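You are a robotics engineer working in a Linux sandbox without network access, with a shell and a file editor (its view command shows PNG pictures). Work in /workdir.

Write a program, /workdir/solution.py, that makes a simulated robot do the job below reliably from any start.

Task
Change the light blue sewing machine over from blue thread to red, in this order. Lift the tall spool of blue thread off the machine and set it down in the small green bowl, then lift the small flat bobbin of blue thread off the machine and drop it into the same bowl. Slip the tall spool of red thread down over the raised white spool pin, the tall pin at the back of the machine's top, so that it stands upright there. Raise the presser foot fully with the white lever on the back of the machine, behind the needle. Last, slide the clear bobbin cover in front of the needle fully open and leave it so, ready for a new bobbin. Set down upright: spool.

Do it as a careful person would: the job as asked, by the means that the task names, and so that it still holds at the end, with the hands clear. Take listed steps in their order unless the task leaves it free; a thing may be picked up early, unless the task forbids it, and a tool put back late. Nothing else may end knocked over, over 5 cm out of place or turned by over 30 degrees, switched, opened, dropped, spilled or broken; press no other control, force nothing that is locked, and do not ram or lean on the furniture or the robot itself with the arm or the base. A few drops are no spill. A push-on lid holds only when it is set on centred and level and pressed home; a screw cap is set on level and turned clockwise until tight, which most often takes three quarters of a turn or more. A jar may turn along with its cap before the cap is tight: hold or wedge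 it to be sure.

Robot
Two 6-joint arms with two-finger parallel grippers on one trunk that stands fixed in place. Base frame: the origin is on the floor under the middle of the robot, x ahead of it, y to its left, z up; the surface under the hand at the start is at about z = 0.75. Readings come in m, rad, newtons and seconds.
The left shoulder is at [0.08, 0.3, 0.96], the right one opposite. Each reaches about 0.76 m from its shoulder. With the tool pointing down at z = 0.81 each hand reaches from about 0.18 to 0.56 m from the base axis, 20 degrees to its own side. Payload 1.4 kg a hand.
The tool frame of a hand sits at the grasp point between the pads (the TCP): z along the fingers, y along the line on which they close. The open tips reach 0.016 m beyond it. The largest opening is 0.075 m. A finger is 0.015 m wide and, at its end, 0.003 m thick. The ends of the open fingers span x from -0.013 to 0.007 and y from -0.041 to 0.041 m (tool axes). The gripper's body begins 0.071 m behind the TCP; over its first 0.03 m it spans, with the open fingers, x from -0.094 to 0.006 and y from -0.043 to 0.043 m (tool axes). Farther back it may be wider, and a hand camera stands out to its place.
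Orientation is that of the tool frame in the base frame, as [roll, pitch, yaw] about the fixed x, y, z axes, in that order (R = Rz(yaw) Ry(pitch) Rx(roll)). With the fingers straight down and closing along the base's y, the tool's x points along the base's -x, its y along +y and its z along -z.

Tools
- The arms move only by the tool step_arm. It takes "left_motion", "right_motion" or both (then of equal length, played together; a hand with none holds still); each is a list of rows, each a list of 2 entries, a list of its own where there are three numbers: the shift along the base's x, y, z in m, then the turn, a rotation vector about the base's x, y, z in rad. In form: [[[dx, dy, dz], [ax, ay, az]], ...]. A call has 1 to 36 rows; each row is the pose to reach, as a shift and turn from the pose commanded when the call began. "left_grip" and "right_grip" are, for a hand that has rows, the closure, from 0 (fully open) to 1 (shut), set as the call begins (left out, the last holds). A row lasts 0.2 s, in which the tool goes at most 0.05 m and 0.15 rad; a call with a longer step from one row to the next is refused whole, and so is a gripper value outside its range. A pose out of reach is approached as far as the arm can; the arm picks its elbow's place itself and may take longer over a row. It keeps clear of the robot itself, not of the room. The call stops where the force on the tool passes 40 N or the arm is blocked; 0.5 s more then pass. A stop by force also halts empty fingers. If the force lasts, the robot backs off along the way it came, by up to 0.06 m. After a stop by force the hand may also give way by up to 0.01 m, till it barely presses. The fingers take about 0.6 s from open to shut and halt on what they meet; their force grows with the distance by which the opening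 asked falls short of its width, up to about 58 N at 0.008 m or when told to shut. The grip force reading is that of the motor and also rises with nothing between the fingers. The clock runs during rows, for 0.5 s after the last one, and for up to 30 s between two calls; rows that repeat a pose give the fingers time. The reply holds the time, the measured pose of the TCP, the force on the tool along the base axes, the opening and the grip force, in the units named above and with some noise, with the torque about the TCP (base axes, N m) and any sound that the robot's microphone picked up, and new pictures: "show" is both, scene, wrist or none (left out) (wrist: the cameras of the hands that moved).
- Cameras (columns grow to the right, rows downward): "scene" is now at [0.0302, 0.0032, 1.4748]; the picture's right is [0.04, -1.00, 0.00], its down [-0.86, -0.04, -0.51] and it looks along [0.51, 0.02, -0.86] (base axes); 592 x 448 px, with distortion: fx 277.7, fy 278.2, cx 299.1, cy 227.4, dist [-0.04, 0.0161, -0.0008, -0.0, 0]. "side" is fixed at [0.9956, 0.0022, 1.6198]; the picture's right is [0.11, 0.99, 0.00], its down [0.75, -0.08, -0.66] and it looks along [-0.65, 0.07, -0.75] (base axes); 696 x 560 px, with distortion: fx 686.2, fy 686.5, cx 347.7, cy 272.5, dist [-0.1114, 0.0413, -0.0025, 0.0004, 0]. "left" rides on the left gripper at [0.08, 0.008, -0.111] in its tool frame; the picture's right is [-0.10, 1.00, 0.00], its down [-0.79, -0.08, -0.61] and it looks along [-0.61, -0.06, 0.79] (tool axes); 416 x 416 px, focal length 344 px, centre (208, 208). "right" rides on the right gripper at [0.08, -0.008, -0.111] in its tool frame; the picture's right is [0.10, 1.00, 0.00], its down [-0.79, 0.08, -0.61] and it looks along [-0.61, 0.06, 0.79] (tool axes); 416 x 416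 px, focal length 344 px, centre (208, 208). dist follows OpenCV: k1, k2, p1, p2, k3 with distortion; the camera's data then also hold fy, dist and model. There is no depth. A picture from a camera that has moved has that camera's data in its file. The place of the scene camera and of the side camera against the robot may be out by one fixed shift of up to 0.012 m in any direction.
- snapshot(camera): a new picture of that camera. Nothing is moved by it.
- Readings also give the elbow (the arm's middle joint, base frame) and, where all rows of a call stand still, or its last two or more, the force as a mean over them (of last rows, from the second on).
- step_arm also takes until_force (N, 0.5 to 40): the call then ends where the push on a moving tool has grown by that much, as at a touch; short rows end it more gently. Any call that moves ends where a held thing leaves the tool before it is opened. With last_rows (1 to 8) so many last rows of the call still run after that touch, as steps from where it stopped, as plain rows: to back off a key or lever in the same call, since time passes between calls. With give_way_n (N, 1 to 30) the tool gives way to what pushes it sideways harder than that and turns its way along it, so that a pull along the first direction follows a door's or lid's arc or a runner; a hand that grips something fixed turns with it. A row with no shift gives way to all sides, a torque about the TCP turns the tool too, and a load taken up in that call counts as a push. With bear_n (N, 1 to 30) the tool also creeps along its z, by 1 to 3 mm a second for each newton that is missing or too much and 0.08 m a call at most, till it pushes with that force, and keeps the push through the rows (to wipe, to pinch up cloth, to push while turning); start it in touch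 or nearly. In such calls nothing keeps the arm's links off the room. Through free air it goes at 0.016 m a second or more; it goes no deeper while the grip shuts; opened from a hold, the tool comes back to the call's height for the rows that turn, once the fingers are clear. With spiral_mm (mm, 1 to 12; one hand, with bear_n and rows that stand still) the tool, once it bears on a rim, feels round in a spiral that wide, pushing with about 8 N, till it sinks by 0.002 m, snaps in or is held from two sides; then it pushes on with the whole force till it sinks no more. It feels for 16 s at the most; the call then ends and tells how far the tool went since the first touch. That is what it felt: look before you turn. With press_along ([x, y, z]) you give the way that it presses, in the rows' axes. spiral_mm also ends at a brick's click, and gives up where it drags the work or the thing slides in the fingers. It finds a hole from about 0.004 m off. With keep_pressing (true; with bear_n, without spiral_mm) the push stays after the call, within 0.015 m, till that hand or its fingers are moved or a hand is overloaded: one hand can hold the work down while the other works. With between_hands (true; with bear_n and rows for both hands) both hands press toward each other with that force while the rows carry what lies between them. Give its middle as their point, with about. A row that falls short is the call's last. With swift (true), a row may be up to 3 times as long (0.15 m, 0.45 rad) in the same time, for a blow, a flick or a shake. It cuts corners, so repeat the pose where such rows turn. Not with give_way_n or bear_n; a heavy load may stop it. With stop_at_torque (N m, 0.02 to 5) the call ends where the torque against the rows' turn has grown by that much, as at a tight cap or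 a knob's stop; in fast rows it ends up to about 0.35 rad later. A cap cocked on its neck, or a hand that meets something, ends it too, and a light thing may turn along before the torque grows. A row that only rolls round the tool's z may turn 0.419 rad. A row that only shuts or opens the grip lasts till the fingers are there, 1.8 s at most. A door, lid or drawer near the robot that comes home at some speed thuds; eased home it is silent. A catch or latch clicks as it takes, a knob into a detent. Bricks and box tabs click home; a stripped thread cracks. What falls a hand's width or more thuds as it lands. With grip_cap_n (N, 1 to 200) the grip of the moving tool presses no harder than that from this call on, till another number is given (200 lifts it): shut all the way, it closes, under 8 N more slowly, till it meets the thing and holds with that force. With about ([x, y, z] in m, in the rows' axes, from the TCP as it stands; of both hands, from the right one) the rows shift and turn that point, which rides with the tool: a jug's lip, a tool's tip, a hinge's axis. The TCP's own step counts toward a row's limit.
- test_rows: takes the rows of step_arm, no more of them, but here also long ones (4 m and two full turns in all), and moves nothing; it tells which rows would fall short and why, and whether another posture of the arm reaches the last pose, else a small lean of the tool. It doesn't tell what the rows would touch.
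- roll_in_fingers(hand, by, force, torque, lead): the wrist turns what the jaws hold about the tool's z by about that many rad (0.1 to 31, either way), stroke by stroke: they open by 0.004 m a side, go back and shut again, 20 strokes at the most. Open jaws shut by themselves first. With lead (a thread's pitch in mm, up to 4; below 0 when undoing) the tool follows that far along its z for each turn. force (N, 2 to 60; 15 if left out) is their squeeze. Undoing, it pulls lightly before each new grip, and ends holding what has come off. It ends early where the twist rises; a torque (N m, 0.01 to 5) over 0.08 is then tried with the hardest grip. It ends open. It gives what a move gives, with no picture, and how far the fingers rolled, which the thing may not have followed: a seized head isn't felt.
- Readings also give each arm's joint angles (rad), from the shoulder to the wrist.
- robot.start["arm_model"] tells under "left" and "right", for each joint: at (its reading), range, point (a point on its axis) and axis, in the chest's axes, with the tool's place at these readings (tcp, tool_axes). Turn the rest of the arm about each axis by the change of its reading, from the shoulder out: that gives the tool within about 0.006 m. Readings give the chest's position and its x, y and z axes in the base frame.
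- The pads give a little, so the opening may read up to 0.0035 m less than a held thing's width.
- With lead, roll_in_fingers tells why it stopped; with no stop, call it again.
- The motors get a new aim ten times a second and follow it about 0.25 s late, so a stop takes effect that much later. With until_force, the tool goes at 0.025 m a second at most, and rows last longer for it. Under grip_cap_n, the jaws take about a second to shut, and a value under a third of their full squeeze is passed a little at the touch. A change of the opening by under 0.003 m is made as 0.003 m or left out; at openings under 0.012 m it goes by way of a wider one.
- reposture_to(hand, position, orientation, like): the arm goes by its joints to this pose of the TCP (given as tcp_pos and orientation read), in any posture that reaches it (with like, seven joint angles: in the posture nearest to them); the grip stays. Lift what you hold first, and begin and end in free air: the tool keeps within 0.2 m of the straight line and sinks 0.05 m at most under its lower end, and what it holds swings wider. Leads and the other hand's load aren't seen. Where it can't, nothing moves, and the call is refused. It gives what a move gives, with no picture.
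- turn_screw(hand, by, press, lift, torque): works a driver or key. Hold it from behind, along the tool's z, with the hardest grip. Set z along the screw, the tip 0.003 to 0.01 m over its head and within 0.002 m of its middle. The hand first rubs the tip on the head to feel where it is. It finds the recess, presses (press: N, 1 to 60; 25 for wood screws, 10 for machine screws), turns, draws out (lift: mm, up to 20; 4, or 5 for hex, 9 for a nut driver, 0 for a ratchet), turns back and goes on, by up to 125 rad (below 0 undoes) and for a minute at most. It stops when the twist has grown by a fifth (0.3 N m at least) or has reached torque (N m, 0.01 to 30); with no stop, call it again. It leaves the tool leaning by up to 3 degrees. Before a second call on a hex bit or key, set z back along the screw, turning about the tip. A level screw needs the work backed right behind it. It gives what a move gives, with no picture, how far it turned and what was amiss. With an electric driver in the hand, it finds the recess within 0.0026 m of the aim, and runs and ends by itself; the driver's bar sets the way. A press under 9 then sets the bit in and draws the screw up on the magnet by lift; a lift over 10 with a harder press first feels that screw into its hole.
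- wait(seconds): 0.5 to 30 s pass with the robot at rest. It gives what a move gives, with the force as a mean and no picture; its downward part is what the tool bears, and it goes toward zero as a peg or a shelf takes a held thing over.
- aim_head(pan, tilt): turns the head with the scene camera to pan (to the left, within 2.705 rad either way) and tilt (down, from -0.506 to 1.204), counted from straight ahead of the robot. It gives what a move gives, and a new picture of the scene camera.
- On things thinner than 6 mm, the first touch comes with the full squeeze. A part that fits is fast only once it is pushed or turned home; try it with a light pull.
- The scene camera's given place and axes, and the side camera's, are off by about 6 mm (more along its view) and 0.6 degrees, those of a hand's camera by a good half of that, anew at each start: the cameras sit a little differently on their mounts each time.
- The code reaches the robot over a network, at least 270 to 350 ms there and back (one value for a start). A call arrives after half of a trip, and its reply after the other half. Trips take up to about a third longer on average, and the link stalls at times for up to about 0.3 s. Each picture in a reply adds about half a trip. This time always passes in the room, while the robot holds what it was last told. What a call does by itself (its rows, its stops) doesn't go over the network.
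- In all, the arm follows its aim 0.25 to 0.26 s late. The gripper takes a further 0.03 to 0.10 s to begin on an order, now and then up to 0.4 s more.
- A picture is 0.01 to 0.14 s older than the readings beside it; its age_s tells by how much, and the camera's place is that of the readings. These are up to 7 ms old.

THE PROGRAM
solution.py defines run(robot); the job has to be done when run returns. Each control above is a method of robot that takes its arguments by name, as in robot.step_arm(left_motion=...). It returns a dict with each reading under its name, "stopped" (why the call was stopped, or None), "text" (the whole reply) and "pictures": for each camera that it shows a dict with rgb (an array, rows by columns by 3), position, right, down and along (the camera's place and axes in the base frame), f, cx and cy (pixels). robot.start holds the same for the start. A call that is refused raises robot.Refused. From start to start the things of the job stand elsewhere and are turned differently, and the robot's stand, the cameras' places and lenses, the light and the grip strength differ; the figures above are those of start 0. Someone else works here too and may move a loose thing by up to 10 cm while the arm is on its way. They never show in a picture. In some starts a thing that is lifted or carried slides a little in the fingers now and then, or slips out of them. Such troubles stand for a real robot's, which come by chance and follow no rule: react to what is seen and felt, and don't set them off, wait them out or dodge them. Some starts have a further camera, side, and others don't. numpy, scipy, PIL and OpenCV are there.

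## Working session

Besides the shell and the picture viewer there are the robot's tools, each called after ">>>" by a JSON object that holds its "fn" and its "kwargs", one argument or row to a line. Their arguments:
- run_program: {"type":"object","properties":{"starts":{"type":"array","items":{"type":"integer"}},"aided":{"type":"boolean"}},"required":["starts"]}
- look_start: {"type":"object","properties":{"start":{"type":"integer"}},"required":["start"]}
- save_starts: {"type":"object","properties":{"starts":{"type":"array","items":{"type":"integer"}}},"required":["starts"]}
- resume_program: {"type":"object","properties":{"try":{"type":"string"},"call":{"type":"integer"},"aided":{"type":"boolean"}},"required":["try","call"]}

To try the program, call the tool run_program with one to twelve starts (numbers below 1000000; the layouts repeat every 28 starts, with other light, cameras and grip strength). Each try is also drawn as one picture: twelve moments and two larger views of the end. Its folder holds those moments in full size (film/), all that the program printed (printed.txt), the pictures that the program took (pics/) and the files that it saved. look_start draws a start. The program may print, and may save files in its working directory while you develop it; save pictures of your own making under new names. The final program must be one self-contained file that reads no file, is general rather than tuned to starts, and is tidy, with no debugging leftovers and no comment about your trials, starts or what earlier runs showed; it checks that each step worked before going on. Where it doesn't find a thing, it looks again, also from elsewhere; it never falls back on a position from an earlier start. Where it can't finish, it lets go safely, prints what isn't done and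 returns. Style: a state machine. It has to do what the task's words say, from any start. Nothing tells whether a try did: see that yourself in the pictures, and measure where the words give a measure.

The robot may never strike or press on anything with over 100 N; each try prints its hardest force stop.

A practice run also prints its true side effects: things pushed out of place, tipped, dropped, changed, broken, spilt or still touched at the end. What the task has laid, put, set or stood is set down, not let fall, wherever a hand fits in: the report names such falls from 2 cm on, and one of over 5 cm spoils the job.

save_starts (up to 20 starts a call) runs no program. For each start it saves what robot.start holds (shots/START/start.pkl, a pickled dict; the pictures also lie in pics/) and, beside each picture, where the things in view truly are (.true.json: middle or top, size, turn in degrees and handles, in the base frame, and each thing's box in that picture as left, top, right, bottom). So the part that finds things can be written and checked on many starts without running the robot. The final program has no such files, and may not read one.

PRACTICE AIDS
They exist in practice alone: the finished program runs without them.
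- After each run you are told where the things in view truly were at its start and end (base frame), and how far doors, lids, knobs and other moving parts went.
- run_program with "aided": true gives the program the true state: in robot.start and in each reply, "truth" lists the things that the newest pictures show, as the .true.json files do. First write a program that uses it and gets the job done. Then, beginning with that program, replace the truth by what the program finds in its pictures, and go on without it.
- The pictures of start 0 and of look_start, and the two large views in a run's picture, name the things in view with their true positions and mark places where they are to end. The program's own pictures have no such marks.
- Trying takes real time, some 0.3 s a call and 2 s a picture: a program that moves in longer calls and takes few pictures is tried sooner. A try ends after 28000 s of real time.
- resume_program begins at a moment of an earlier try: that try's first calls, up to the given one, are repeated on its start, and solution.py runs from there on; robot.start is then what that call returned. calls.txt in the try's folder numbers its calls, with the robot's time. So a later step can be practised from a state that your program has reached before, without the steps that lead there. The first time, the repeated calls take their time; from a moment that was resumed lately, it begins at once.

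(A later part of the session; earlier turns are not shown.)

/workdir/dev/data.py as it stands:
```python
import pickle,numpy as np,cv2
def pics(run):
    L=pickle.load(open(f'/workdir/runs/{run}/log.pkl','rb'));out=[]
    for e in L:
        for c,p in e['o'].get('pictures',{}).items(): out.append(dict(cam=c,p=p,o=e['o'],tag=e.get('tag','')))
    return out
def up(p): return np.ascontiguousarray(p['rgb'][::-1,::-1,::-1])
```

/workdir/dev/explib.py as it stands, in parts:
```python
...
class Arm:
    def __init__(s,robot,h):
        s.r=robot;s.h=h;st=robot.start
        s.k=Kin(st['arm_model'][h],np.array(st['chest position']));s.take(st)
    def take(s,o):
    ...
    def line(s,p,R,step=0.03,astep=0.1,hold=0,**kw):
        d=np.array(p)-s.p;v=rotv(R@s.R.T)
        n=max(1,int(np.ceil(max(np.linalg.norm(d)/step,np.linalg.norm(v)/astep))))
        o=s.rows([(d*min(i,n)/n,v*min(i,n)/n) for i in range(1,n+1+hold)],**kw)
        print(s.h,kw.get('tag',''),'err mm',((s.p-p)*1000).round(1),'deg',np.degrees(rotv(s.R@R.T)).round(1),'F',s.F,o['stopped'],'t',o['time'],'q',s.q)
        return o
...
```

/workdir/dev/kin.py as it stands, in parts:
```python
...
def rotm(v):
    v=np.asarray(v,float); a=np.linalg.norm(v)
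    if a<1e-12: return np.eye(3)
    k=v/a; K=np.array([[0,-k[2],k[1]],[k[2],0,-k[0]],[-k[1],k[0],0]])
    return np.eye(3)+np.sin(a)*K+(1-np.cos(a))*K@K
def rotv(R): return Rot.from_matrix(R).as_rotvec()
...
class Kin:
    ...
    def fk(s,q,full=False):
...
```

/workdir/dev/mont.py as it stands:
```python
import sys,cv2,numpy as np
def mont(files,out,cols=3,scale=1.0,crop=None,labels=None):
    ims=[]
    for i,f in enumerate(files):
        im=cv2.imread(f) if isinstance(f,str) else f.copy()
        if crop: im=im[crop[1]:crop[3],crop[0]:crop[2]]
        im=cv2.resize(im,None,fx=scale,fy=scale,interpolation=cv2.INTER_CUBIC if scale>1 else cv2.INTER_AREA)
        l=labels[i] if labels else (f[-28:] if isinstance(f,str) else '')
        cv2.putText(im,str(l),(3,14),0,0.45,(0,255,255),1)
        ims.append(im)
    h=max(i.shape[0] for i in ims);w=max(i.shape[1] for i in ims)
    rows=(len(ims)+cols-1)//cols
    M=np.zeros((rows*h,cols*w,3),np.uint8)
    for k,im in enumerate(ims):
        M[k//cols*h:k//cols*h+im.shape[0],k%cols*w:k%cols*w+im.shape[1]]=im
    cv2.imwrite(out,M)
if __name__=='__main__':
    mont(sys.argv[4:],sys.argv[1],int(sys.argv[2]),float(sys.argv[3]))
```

View /tmp/m.png

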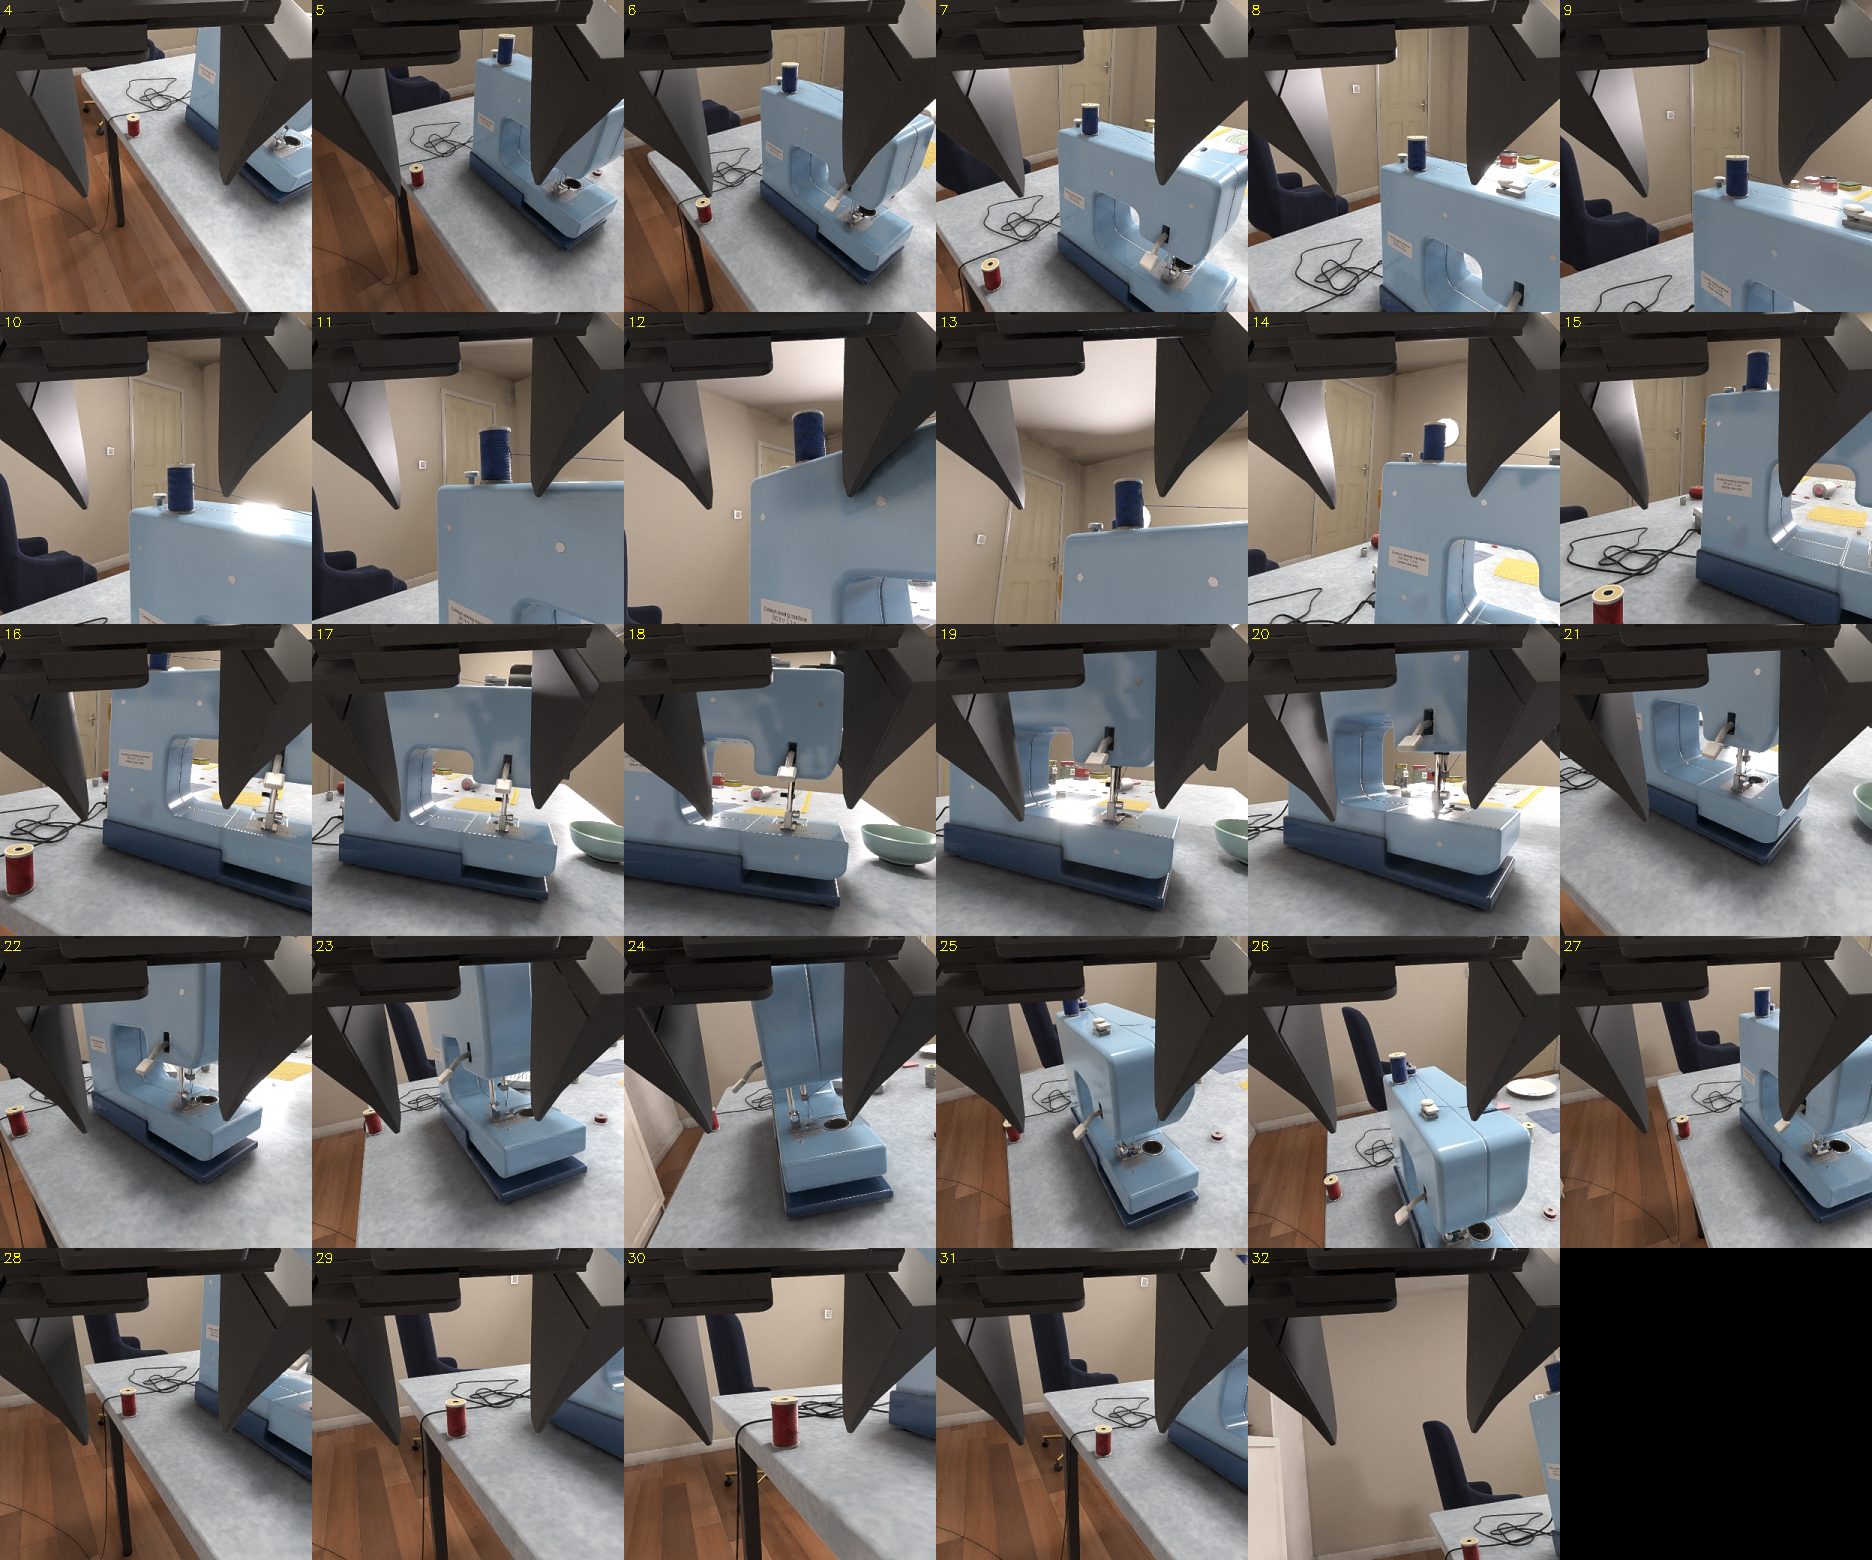

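View /tmp/m2.png

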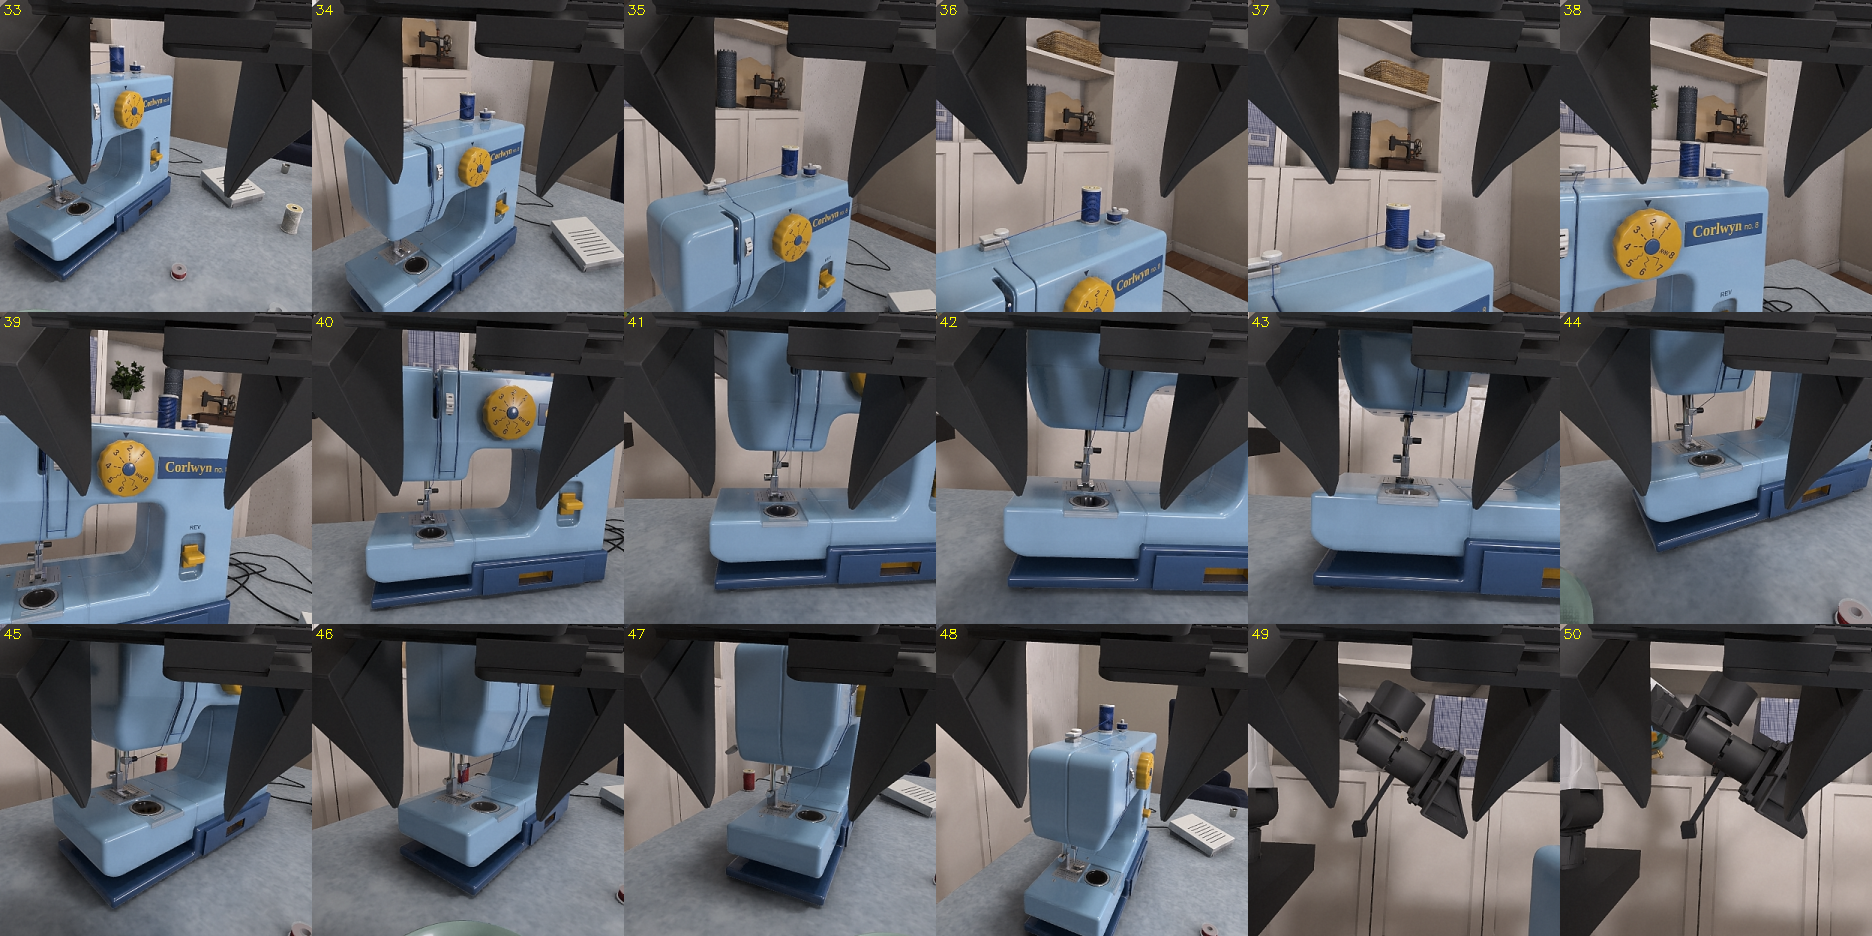

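```bash
cd /workdir; cat > dev/ba.py <<'E'
import sys;sys.path.insert(0,'/workdir/dev')
from data import *;from kin import *
import scipy.sparse as sp, scipy.sparse.linalg as sl
P=[e for e in pics('004_start38')]
IDX=[i for i,e in enumerate(P) if e['cam'] in('left','right') and i>=4 and i not in(49,50,32)]
mask={}
for c in('left','right'):
    S=np.array([P[i]['p']['rgb'] for i in IDX if P[i]['cam']==c]).astype(float).mean(3)
    m=(np.percentile(S,70,axis=0)<75).astype(np.uint8);mask[c]=(1-cv2.dilate(m,np.ones((15,15))))*255
sift=cv2.SIFT_create(4000,contrastThreshold=0.012,enable_precise_upscale=True)
F={}
def pose(p):
    R=np.array([p['right'],p['down'],p['along']]).T;u,_,v=np.linalg.svd(R);return u@v,np.array(p['position'])
for i in IDX:
    g=cv2.cvtColor(P[i]['p']['rgb'],cv2.COLOR_RGB2GRAY)
    k,d=sift.detectAndCompute(g,mask[P[i]['cam']]);d=np.sqrt(d/d.sum(1,keepdims=True))
    F[i]=(np.array([x.pt for x in k])+0.5,d.astype(np.float32))
f=343.8
def rays(i,R): 
    u=(F[i][0]-208)/f;r=np.c_[u,np.ones(len(u))]@R.T;return r/np.linalg.norm(r,axis=1)[:,None]
Rs={i:pose(P[i]['p'])[0] for i in IDX};Ts={i:pose(P[i]['p'])[1] for i in IDX}
R0=dict(Rs);T0=dict(Ts)
bf=cv2.BFMatcher()
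MM={}
for a in IDX:
    for b in IDX:
        if b<=a or Rs[a][:,2]@Rs[b][:,2]<0.6:continue
        m=bf.knnMatch(F[a][1],F[b][1],k=2);m=np.array([(x.queryIdx,x.trainIdx) for x,y in m if x.distance<0.8*y.distance])
        if len(m)<12:continue
        K=np.array([[f,0,208],[0,f,208],[0,0,1]])
        E,ok=cv2.findEssentialMat(F[a][0][m[:,0]],F[b][0][m[:,1]],K,cv2.RANSAC,0.999,1.0)
        MM[a,b]=(m,ok[:,0]>0 if ok is not None and ok.sum()>=14 else np.zeros(len(m),bool))
def tracks(th,useok):
    par={}
    def find(x):
        while par.setdefault(x,x)!=x:x=par[x]
        return x
    RY={i:rays(i,Rs[i]) for i in IDX}
    for (a,b),(m,ok) in MM.items():
        t=Ts[b]-Ts[a];t/=np.linalg.norm(t);n=np.cross(t,RY[a][m[:,0]]);n/=np.linalg.norm(n,axis=1)[:,None]
        e=np.abs((n*RY[b][m[:,1]]).sum(1))*f
        for x,y in m[(e<th)&(ok|(not useok))]: par[find((a,x))]=find((b,y))
    G={}
    for x in list(par):G.setdefault(find(x),[]).append(x)
    X=[];O=[]
    for g in G.values():
        if len(g)<3 or len(set(a for a,_ in g))<len(g):continue
        A=np.zeros((3,3));B=np.zeros(3)
        for a,x in g: r=RY[a][x];M=np.eye(3)-np.outer(r,r);A+=M;B+=M@Ts[a]
        r=RY[g[0][0]][g[0][1]];A+=np.eye(3)*1e-5;B+=1e-5*(Ts[g[0][0]]+r*1.5)
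        x=np.linalg.solve(A,B)
        if min((x-Ts[a])@RY[a][k] for a,k in g)<0.08:continue
        e=[np.linalg.norm(np.cross((x-Ts[a])/np.linalg.norm(x-Ts[a]),RY[a][k]))*f for a,k in g]
        if max(e)>th*1.5:continue
        for a,k in g:O.append((IDX.index(a),len(X),*F[a][0][k]))
        X.append(x)
    return np.array(X),np.array(O)
def skew(v):
    S=np.zeros(v.shape+(3,));S[...,0,1]=-v[...,2];S[...,0,2]=v[...,1];S[...,1,0]=v[...,2];S[...,1,2]=-v[...,0];S[...,2,0]=-v[...,1];S[...,2,1]=v[...,0];return S
def ba(X,O,c,its=12):
    ci=O[:,0].astype(int);pi=O[:,1].astype(int);n=len(IDX)
    for it in range(its):
        R=np.array([Rs[i] for i in IDX])[ci];T=np.array([Ts[i] for i in IDX])[ci]
        d=X[pi]-T;x=np.einsum('nji,nj->ni',R,d);r=x[:,:2]/x[:,2:]*f+208-O[:,2:]
        Jp=np.zeros((len(x),2,3));Jp[:,0,0]=Jp[:,1,1]=f/x[:,2];Jp[:,:,2]=-f*x[:,:2]/x[:,2:]**2
        JX=Jp@R.transpose(0,2,1);Jc=np.concatenate([-JX,JX@skew(d)],2)
        e=np.linalg.norm(r,axis=1);w=1/np.sqrt(1+(e/c)**2)/0.4
        rows=np.arange(2*len(x)).reshape(-1,2,1)
        J=sp.csr_matrix((np.r_[(Jc*w[:,None,None]).ravel(),(JX*w[:,None,None]).ravel()],(np.r_[np.repeat(rows,6,2).ravel(),np.repeat(rows,3,2).ravel()],np.r_[np.repeat((ci[:,None]*6+np.arange(6))[:,None],2,1).ravel(),np.repeat((6*n+pi[:,None]*3+np.arange(3))[:,None],2,1).ravel()])),shape=(2*len(x),6*n+3*len(X)))
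        pw=np.r_[np.tile(np.r_[[1/0.008**2]*3,[1/0.06**2]*3],n),np.full(3*len(X),10.)]
        pr=np.r_[np.concatenate([np.r_[Ts[i]-T0[i],rotv(Rs[i]@R0[i].T)] for i in IDX]),np.zeros(3*len(X))]
        dx=sl.spsolve((J.T@J+sp.diags(pw)).tocsc(),-(J.T@(r*w[:,None]).ravel())-pw*pr)
        for k,i in enumerate(IDX):Ts[i]=Ts[i]+dx[6*k:6*k+3];Rs[i]=rotm(dx[6*k+3:6*k+6])@Rs[i]
        X=X+dx[6*n:].reshape(-1,3)
    print(len(X),len(O),np.median(e),(e<1).mean())
    return X,ci,e
for th,ok,c in((30,True,3),(10,True,1),(3,False,0.6),(2,False,0.5)):
    X,O=tracks(th,ok);X,ci,e=ba(X,O,c)
for k,i in enumerate(IDX):
    print(i,P[i]['cam'],((ci==k)&(e<1)).sum(),((Ts[i]-T0[i])*1000).round(1),np.degrees(rotv(Rs[i]@R0[i].T)).round(2))
pickle.dump((Rs,Ts),open('/workdir/dev/ba38.pkl','wb'))
E
time python3 dev/ba.py; python3 - <<'E'
import sys;sys.path.insert(0,'dev')
from mont import *;from data import *
P=pics('004_start38')
im=up(P[49]['p'])[50:310,90:350];im=(np.clip(im/255.*1.8,0,1)**0.7*255).astype(np.uint8)
cv2.imwrite('/tmp/m.png',cv2.resize(im,None,fx=3,fy=3,interpolation=cv2.INTER_CUBIC))
E
```

```text
683 2870 0.2913388368270004 0.9348432055749128
696 2936 0.2535807840859201 0.9393732970027248
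773 3281 0.2318896395158369 0.9143553794574825
769 3252 0.2171547329161566 0.9215867158671587
4 left 164 [-3.2 -6.8  1. ] [0.77 5.13 2.59]
5 left 194 [-4.7 -4.   0.2] [1.51 5.14 2.42]
6 left 154 [-5.  -2.2  0. ] [2.19 5.06 2.38]
7 left 117 [-6.4 -2.4 -1.7] [2.09 5.18 1.9 ]
8 left 65 [-4.9  0.6 -2.6] [2.33 5.27 2.01]
9 left 37 [-4.   3.6 -3.1] [2.5  5.35 1.86]
10 left 22 [-2.3  7.  -2.9] [2.69 5.33 1.75]
11 left 14 [ 2.   7.9 -3.4] [2.83 5.43 1.61]
12 left 0 [0. 0. 0.] [0. 0. 0.]
13 left 0 [0. 0. 0.] [0. 0. 0.]
14 left 34 [-4.4 -0.3  0.5] [1.03 5.77 1.45]
15 left 61 [-2.7 -0.8  2.4] [0.86 5.6  1.6 ]
16 left 89 [-2.4 -2.   1.2] [0.78 5.66 1.78]
17 left 51 [-5.  -2.9  1.3] [0.78 5.67 2.03]
18 left 22 [-2.9  2.1  0.6] [1.3  5.58 2.21]
19 left 44 [ 1.6  3.4 -4.4] [1.99 5.37 2.01]
20 left 43 [ 6.3  5.5 -7.1] [2.57 5.19 1.84]
21 left 179 [ 3.   2.8 -1.8] [3.08 4.93 2.31]
22 left 139 [ 8.2  5.3 -7.2] [4.15 4.43 2.07]
23 left 108 [ 16.6  10.2 -11.4] [5.97 2.97 2.08]
24 left 66 [ 23.   13.8 -12. ] [6.73 2.11 2.28]
25 left 126 [ 8.5  5.4 -7.9] [5.8  3.24 2.21]
26 left 59 [ 4.7  4.9 -7.5] [5.55 3.41 1.99]
27 left 157 [ 1.3  0.8 -6. ] [3.69 4.5  1.96]
28 left 145 [ 3.7 -2.1 -1.8] [1.61 5.03 1.93]
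29 left 128 [ 5.7 -0.2  2.5] [1.37 5.26 1.77]
30 left 56 [7.5 2.1 4.1] [1.16 5.41 1.62]
31 left 141 [-0.2 -5.5 -0.6] [0.33 5.42 1.76]
33 right 47 [-0.5 -4.4 -2.2] [ 1.32 -3.34 -0.76]
34 right 61 [-6.2 -3.9 -0.2] [ 1.35 -3.21 -1.19]
35 right 47 [-7.4 -2.1  3.1] [ 1.4  -2.9  -0.98]
36 right 37 [-7.5 -1.2  7. ] [ 1.41 -2.66 -0.68]
37 right 32 [-10.2  -1.   11.7] [ 1.34 -2.37 -0.54]
38 right 24 [-4.5  0.8 12.1] [ 1.35 -2.43 -0.37]
39 right 21 [-2.8 -0.5 11.6] [ 1.17 -2.51 -0.53]
40 right 27 [-2.1 -0.7  8.7] [ 0.94 -2.69 -0.84]
41 right 35 [-2.7 -2.4  7.3] [ 0.88 -2.77 -1.06]
42 right 28 [-2.2 -3.   9.3] [ 0.69 -2.65 -1.18]
43 right 14 [ 0.8 -5.   6.3] [ 1.76 -2.7  -0.74]
44 right 44 [-0.3 -3.8  3.3] [ 0.74 -3.04 -1.31]
45 right 36 [ 1.1 -3.3  0.4] [ 1.11 -2.98 -1.06]
46 right 43 [ 2.  -3.6 -1.6] [ 1.1  -2.95 -0.97]
47 right 33 [ 1.9 -6.8 -4.6] [ 1.62 -2.99 -0.72]
48 right 53 [-3.3 -5.1 -4.4] [ 1.44 -2.96 -0.6 ]
real	0m41.288s
user	0m38.992s
sys	0m1.479s
```

View /tmp/m.png

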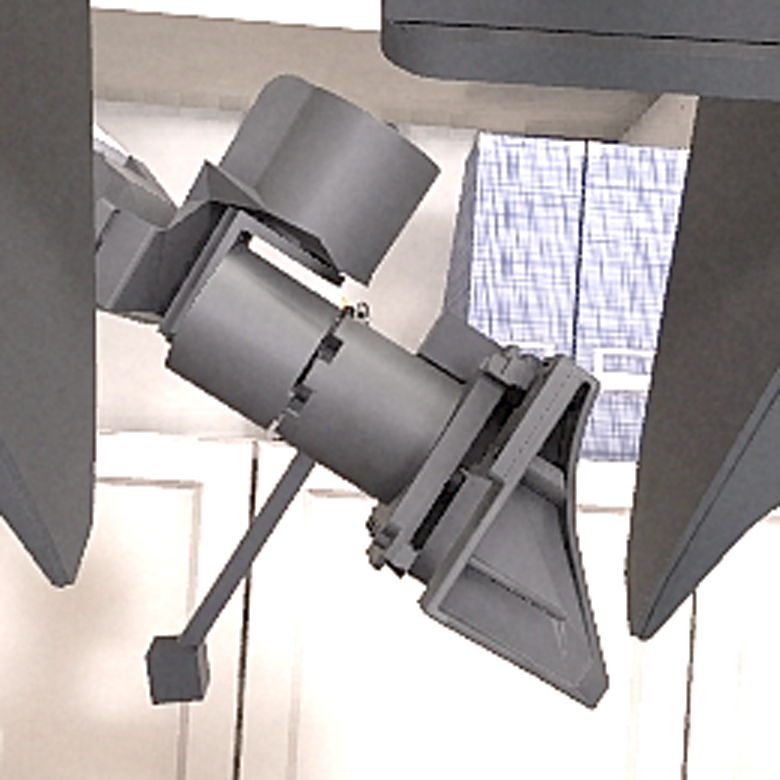

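```bash
cd /workdir; cat > dev/errfit.py <<'E'
import sys;sys.path.insert(0,'/workdir/dev')
from data import *;from kin import *
from scipy.optimize import least_squares
P=pics('004_start38');Rs,Ts=pickle.load(open('dev/ba38.pkl','rb'))
st=P[0]['o'];K={h:Kin(st['arm_model'][h],np.array(st['chest position'])) for h in('left','right')}
def pose(p):
    R=np.array([p['right'],p['down'],p['along']]).T;u,_,v=np.linalg.svd(R);return u@v,np.array(p['position'])
I=[i for i in Rs if i not in(12,13,43)]
D=[]
for i in I:
    h=P[i]['cam'];o=P[i]['o'];q=np.array(o[h+'_joint angles'])[Kin.J];R,t=pose(P[i]['p'])
    p,Rt,Pj,A,J=K[h].fk(q,True)
    D.append((i,h,q,R,t,p,Pj,A))
def model(x,mode):
    out=[]
    for i,h,q,R,t,p,Pj,A in D:
        y=x[7:7+24] if h=='left' else x[31:55]
        Rn=R@rotm(y[9:12]);tn=t+R@y[6:9]
        dq=y[:6].copy()
        if 'sag' in mode:
            c=(p+Pj[5])/2
            dq+=y[12:18]*np.array([np.cross(c-Pj[j],[0,0,-1])@A[j] for j in range(6)])
        for j in range(5,-1,-1):
            r=rotm(A[j]*dq[j]);c=p if 'tcp' in mode else Pj[j];Rn=r@Rn;tn=r@(tn-c)+c
        if 'base' in mode: tn=tn+y[18:21]
        G=rotm(x[3:6]);c=np.array([.5,0,.9])
        out.append(np.r_[(G@(Ts[i]-c)*(1+x[6])+c+x[:3]-tn)*1000,np.degrees(rotv(G@Rs[i]@Rn.T))])
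    return np.array(out)
sig=np.r_[[.05]*3,[.1]*3,.1,np.tile(np.r_[[.08]*6,[.003]*3,[.006]*3,[.1]*6,[.01]*6],2)]
for mode in('','sag','tcp','tcp sag base','sag base'):
    r=least_squares(lambda x:np.r_[(model(x,mode)/[1,1,1,.15,.15,.15]).ravel(),x/sig],np.zeros(55),loss='soft_l1')
    e=model(r.x,mode);print(mode,'rms',e.std(0).round(2),'cost',round(r.cost,1))
    print(' G',r.x[:7].round(4))
    for y in(r.x[7:31],r.x[31:]):print('  dq',np.degrees(y[:6]).round(2),'cam',(y[6:9]*1000).round(1),np.degrees(y[9:12]).round(2),'sag',y[12:18].round(3),y[18:21].round(4))
    if mode=='':
        x=r.x;G=rotm(x[3:6]);c=np.array([.5,0,.9])
        pickle.dump(({i:G@Rs[i] for i in Rs},{i:G@(Ts[i]-c)*(1+x[6])+c+x[:3] for i in Rs}),open('dev/ba38b.pkl','wb'))
E
python3 dev/errfit.py
```

```text
 rms [1.04 1.34 0.67 0.11 0.11 0.17] cost 89.5
 G [-0.0169  0.0333 -0.0065 -0.004   0.064   0.047   0.0007]
  dq [-4.51 -0.13  1.24  7.54 -1.07  0.79] cam [-1.2  1.5  1.9] [0.39 0.09 0.11] sag [-0. -0. -0. -0. -0.  0.] [ 0. -0.  0.]
  dq [ 3.32  0.21  0.43 -0.74 -0.62  1.98] cam [-1.5  9.5  3.4] [ 0.16 -0.34 -0.15] sag [0. 0. 0. 0. 0. 0.] [0. 0. 0.]
sag rms [0.89 1.24 0.6  0.11 0.09 0.17] cost 80.9
 G [-0.0181  0.0304 -0.0078 -0.0045  0.065   0.0416  0.0016]
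  dq [-4.19  0.26  0.88  7.49 -1.16  0.8 ] cam [-1.3  0.4  2.5] [0.16 0.12 0.14] sag [ 0.    -0.008  0.005  0.066  0.107  0.001] [-0. -0.  0.]
  dq [ 2.97 -0.91  2.41 -0.85 -0.73  1.93] cam [-0.5  7.7  3. ] [ 0.29 -0.4  -0.2 ] sag [ 0.     0.031 -0.092  0.063 -0.009  0.   ] [0. 0. 0.]
tcp rms [4.78 4.83 4.1  0.13 0.1  0.17] cost 362.4
 G [-0.0019 -0.0018 -0.0036 -0.0016  0.0517 -0.0177  0.0066]
  dq [-0.69  2.73  2.73  2.73 -0.87  0.58] cam [  4.5 -14.5   3.6] [0.21 0.27 0.1 ] sag [-0.  0. -0. -0.  0. -0.] [-0.  0. -0.]
  dq [-0.29 -0.21 -0.21 -0.21 -0.55  1.89] cam [-1.2  7.  -6.9] [ 0.07 -0.5  -0.21] sag [0. 0. 0. 0. 0. 0.] [0. 0. 0.]
tcp sag base rms [2.13 4.31 3.87 0.12 0.07 0.18] cost 271.3
 G [-0.0036 -0.0015 -0.0136 -0.005   0.0507 -0.0233  0.0201]
  dq [-0.49  2.38  2.38  2.38 -1.02  0.69] cam [ -5.8 -22.3   3.6] [-0.04  0.15  0.2 ] sag [ 0.     0.016  0.055 -0.055  0.088  0.001] [ 0.0064  0.0108 -0.0028]
  dq [-1.13 -0.57 -0.57 -0.57 -0.33  1.51] cam [ 1.8 -2.4  1.2] [ 0.02 -0.15 -0.15] sag [ 0.     0.024  0.032  0.016 -0.032 -0.   ] [-0.0061 -0.0106  0.0034]
sag base rms [0.64 1.02 0.57 0.11 0.07 0.17] cost 65.9
 G [-0.0167  0.0269 -0.0102 -0.0057  0.0651  0.0306  0.003 ]
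  dq [-3.45 -0.12  0.82  7.91 -1.27  0.94] cam [-1.3  3.4  2.1] [0.23 0.2  0.2 ] sag [-0.     0.004 -0.008  0.044  0.088  0.001] [ 0.004   0.0028 -0.0073]
  dq [ 2.71  0.14  1.12 -0.77 -0.6   2.27] cam [ 1.3 -1.1  6. ] [ 0.26 -0.46 -0.35] sag [-0.     0.011 -0.056  0.052  0.012  0.   ] [-0.0032 -0.0039  0.0081]
```

```bash
cd /workdir; cat > dev/gauge.py <<'E'
import sys;sys.path.insert(0,'/workdir/dev')
from data import *;from kin import *
from scipy.optimize import least_squares
P=pics('004_start38');Rs,Ts=pickle.load(open('dev/ba38b.pkl','rb'))
f=343.8
def m(i,x,y):
    k=i-4 if i<33 else i-33
    return i,416-(x-312*(k%6))/0.75,416-(y-312*(k//6))/0.75
obs={(.65,-.033,1.008):[m(5,506,50),m(6,790,79),m(7,1090,120),m(8,1416,154),m(9,1737,177),m(10,181,488),m(14,1434,442),m(26,1398,1068),m(27,1762,1002),m(34,467,106),m(35,790,161),m(36,1091,205),m(37,1397,227),m(48,1106,717)],
(.713,.114,.772):[m(4,133,125),m(5,417,176),m(6,703,210),m(7,991,274),m(16,19,870),m(28,128,1402),m(29,456,1418),m(30,785,1422),m(31,1103,1441),m(26,1332,1187),m(27,1682,1127)],
(.535,-.23,.756):[m(33,178,271),m(25,1217,1135),m(26,1550,1213),m(23,601,1117),m(48,1209,932)],
(.574,-.123,.947):[m(38,1652,247),m(39,128,469),m(40,513,412),m(35,798,240),m(34,478,168)],
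(.67,-.056,.996):[m(34,486,116),m(35,811,169),m(36,1115,217),m(37,1426,241)]}
def res(x):
    G=rotm(x[3:6]);c=np.array([.55,0,.9]);o=[]
    for X,L in obs.items():
        for i,u,v in L:
            y=(G@Rs[i]).T@(np.array(X)-(G@(Ts[i]-c)*(1+x[6])+c+x[:3]));o.append(y[:2]/y[2]*f+208-[u,v])
    return np.ravel(o)
r=least_squares(res,np.zeros(7),loss='soft_l1');x=r.x;print(x.round(4),r.fun.reshape(-1,2).round(1).tolist())
G=rotm(x[3:6]);c=np.array([.55,0,.9])
Rs={i:G@Rs[i] for i in Rs};Ts={i:G@(Ts[i]-c)*(1+x[6])+c+x[:3] for i in Ts}
pickle.dump((Rs,Ts),open('dev/ba38c.pkl','wb'))
for i in Rs:
    p=P[i]['p'];R=np.array([p['right'],p['down'],p['along']]).T;h=P[i]['cam']
    D=Rs[i]@R.T;tcp=np.array(P[i]['o'][h+'_tcp_pos'])
    if i%3==0:print(i,'cam',((Ts[i]-p['position'])*1000).round(1),'tcp',((Ts[i]+D@(tcp-p['position'])-tcp)*1000).round(1),np.degrees(rotv(D)).round(2))
E
python3 dev/gauge.py
```

```text
[ 0.0147 -0.0298 -0.0044 -0.0043 -0.0039 -0.0672 -0.0019] [[0.2, -0.6], [0.2, 0.9], [-0.4, 0.7], [-1.3, 0.8], [0.4, 1.0], [1.3, -1.2], [0.2, -3.4], [-2.0, -0.4], [-0.5, -1.0], [-0.7, -0.2], [0.0, 0.2], [-0.3, 1.2], [-3.1, 1.7], [-1.0, -1.3], [-0.2, -1.0], [0.1, -0.3], [-1.1, -1.4], [-0.5, -0.9], [0.0, 1.2], [-0.5, -0.6], [0.2, 0.2], [0.7, 0.4], [0.2, 0.1], [-1.2, -1.3], [-1.5, -0.3], [-1.7, -0.3], [0.6, -0.8], [1.0, 1.1], [1.1, -2.1], [-0.3, 0.4], [1.8, 1.3], [0.2, -0.2], [1.4, -1.3], [2.5, 0.1], [-0.4, -0.4], [0.3, 2.2], [1.4, -1.5], [0.4, 2.2], [-2.8, 0.7]]
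6 cam [12.9 10.  -2.9] tcp [  4.8  14.1 -19.5] [1.96 8.51 1.13]
9 cam [ 10.   13.3 -12.8] tcp [  9.6  14.7 -31.9] [2.26 8.78 0.61]
12 cam [  5.6   7.8 -12.7] tcp [  6.8   6.2 -17.8] [-0.35  3.46 -1.16]
15 cam [  4.9   6.6 -11.8] tcp [  3.9   7.2 -24.4] [0.61 9.06 0.39]
18 cam [  2.1  10.2 -10.5] tcp [  3.2  10.7 -15.9] [1.07 9.03 0.99]
21 cam [11.4 13.7 -5.8] tcp [  5.4  17.8 -21.7] [2.85 8.37 1.04]
24 cam [26.  27.4 -6.9] tcp [ 22.5  33.7 -20.2] [6.46 5.5  0.91]
27 cam [15.7 14.5 -3.8] tcp [  8.4  19.2 -22.6] [3.44 7.93 0.67]
30 cam [ 8.7  9.3 -8.5] tcp [  5.9  10.5 -28.6] [0.91 8.86 0.4 ]
33 cam [1.  8.8 0.8] tcp [3.2 6.1 1.6] [ 0.91  0.11 -1.95]
36 cam [-0.2  9.7  1.7] tcp [2.9 7.  2.2] [ 1.    0.78 -1.87]
39 cam [-4.2  8.1  1.8] tcp [-0.8  6.8  2.6] [ 0.77  0.94 -1.72]
42 cam [-7.9  5.5  0.5] tcp [-2.9  5.3  1.1] [ 0.27  0.8  -2.35]
45 cam [-1.7  8.  -0.4] tcp [1.6 5.2 0. ] [ 0.69  0.46 -2.24]
48 cam [2.3 9.3 1.6] tcp [3.5 6.4 1.5] [ 1.03  0.48 -1.79]
```

```bash
cd /workdir; cat > dev/rect.py <<'E'
import sys;sys.path.insert(0,'/workdir/dev')
from data import *;from kin import *
P=pics('004_start38');Rs,Ts=pickle.load(open('/workdir/dev/ba38c.pkl','rb'))
O=np.array([.65,-.033,.75]);f=343.8
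def rect(i,ax,c,ur,vr,s=5):
    U,V=np.meshgrid(np.arange(ur[0]*s,ur[1]*s)/s,np.arange(vr[1]*s,vr[0]*s,-1)/s)
    X=np.zeros(U.shape+(3,));o=[a for a in range(3) if a!=ax];X[...,o[0]]=U;X[...,o[1]]=V;X[...,ax]=c
    y=(X/1000+O-Ts[i])@Rs[i];uv=(y[...,:2]/y[...,2:]*f+207.5).astype(np.float32)
    return cv2.remap(P[i]['p']['rgb'][...,::-1].copy(),uv,None,cv2.INTER_CUBIC)
def grid(im,ur,vr,s,st=20):
    im=im.copy();ov=im.copy()
    for u in range(int(np.ceil(ur[0]/st))*st,ur[1],st):
        cv2.line(ov,(int((u-ur[0])*s),0),(int((u-ur[0])*s),im.shape[0]),(0,255,0),1)
    for v in range(int(np.ceil(vr[0]/st))*st,vr[1],st):
        cv2.line(ov,(0,int((vr[1]-v)*s)),(im.shape[1],int((vr[1]-v)*s)),(0,255,0),1)
    im=cv2.addWeighted(im,.7,ov,.3,0)
    for u in range(int(np.ceil(ur[0]/st))*st,ur[1],st):cv2.putText(im,str(u),(int((u-ur[0])*s)+2,12),0,.4,(0,255,255),1)
    for v in range(int(np.ceil(vr[0]/st))*st,vr[1],st):cv2.putText(im,str(v),(2,int((vr[1]-v)*s)-2),0,.4,(0,255,255),1)
    return im
def sweep(I,ax,cs,ur,vr):
    o=[]
    for c in cs:
        A=np.array([rect(i,ax,c,ur,vr,2).mean(2).ravel() for i in I]);o.append(np.corrcoef(A).mean())
    return cs[int(np.argmax(o))],round(max(o),3)
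if __name__=='__main__':
    print('label',sweep([5,6,7,8,14,15,16,22],1,np.arange(5,30,.25),(-15,50),(105,145)))
    print('plate',sweep([34,35,38,39],1,np.arange(-90,-60,.25),(-45,10),(190,220)))
    print('dial',sweep([34,35,38,39,40],1,np.arange(-100,-70,.25),(-92,-60),(182,212)))
    print('well',sweep([33,34,39,40,45,46,48,25],2,np.arange(55,75,.25),(-165,-130),(-70,-35)))
E
python3 dev/rect.py
```

```text
label (np.float64(19.75), np.float64(0.875))
plate (np.float64(-78.5), np.float64(0.886))
dial (np.float64(-92.5), np.float64(0.653))
well (np.float64(63.75), np.float64(0.876))
```

```bash
cd /workdir; cat > /tmp/a.py <<'E'
import sys;sys.path.insert(0,'/workdir/dev')
from rect import *;from mont import *
ur=(-230,80);vr=(-10,300);s=3
mont([grid(rect(i,1,18.5,ur,vr,s),ur,vr,s) for i in(14,17,7,18)],'/tmp/m.png',2,1,labels=['']*4)
mont([grid(rect(i,1,-78.5,ur,vr,s),ur,vr,s) for i in(40,34,38,42)],'/tmp/m2.png',2,1,labels=['']*4)
E
python3 /tmp/a.py
```

```text
(no output)
```

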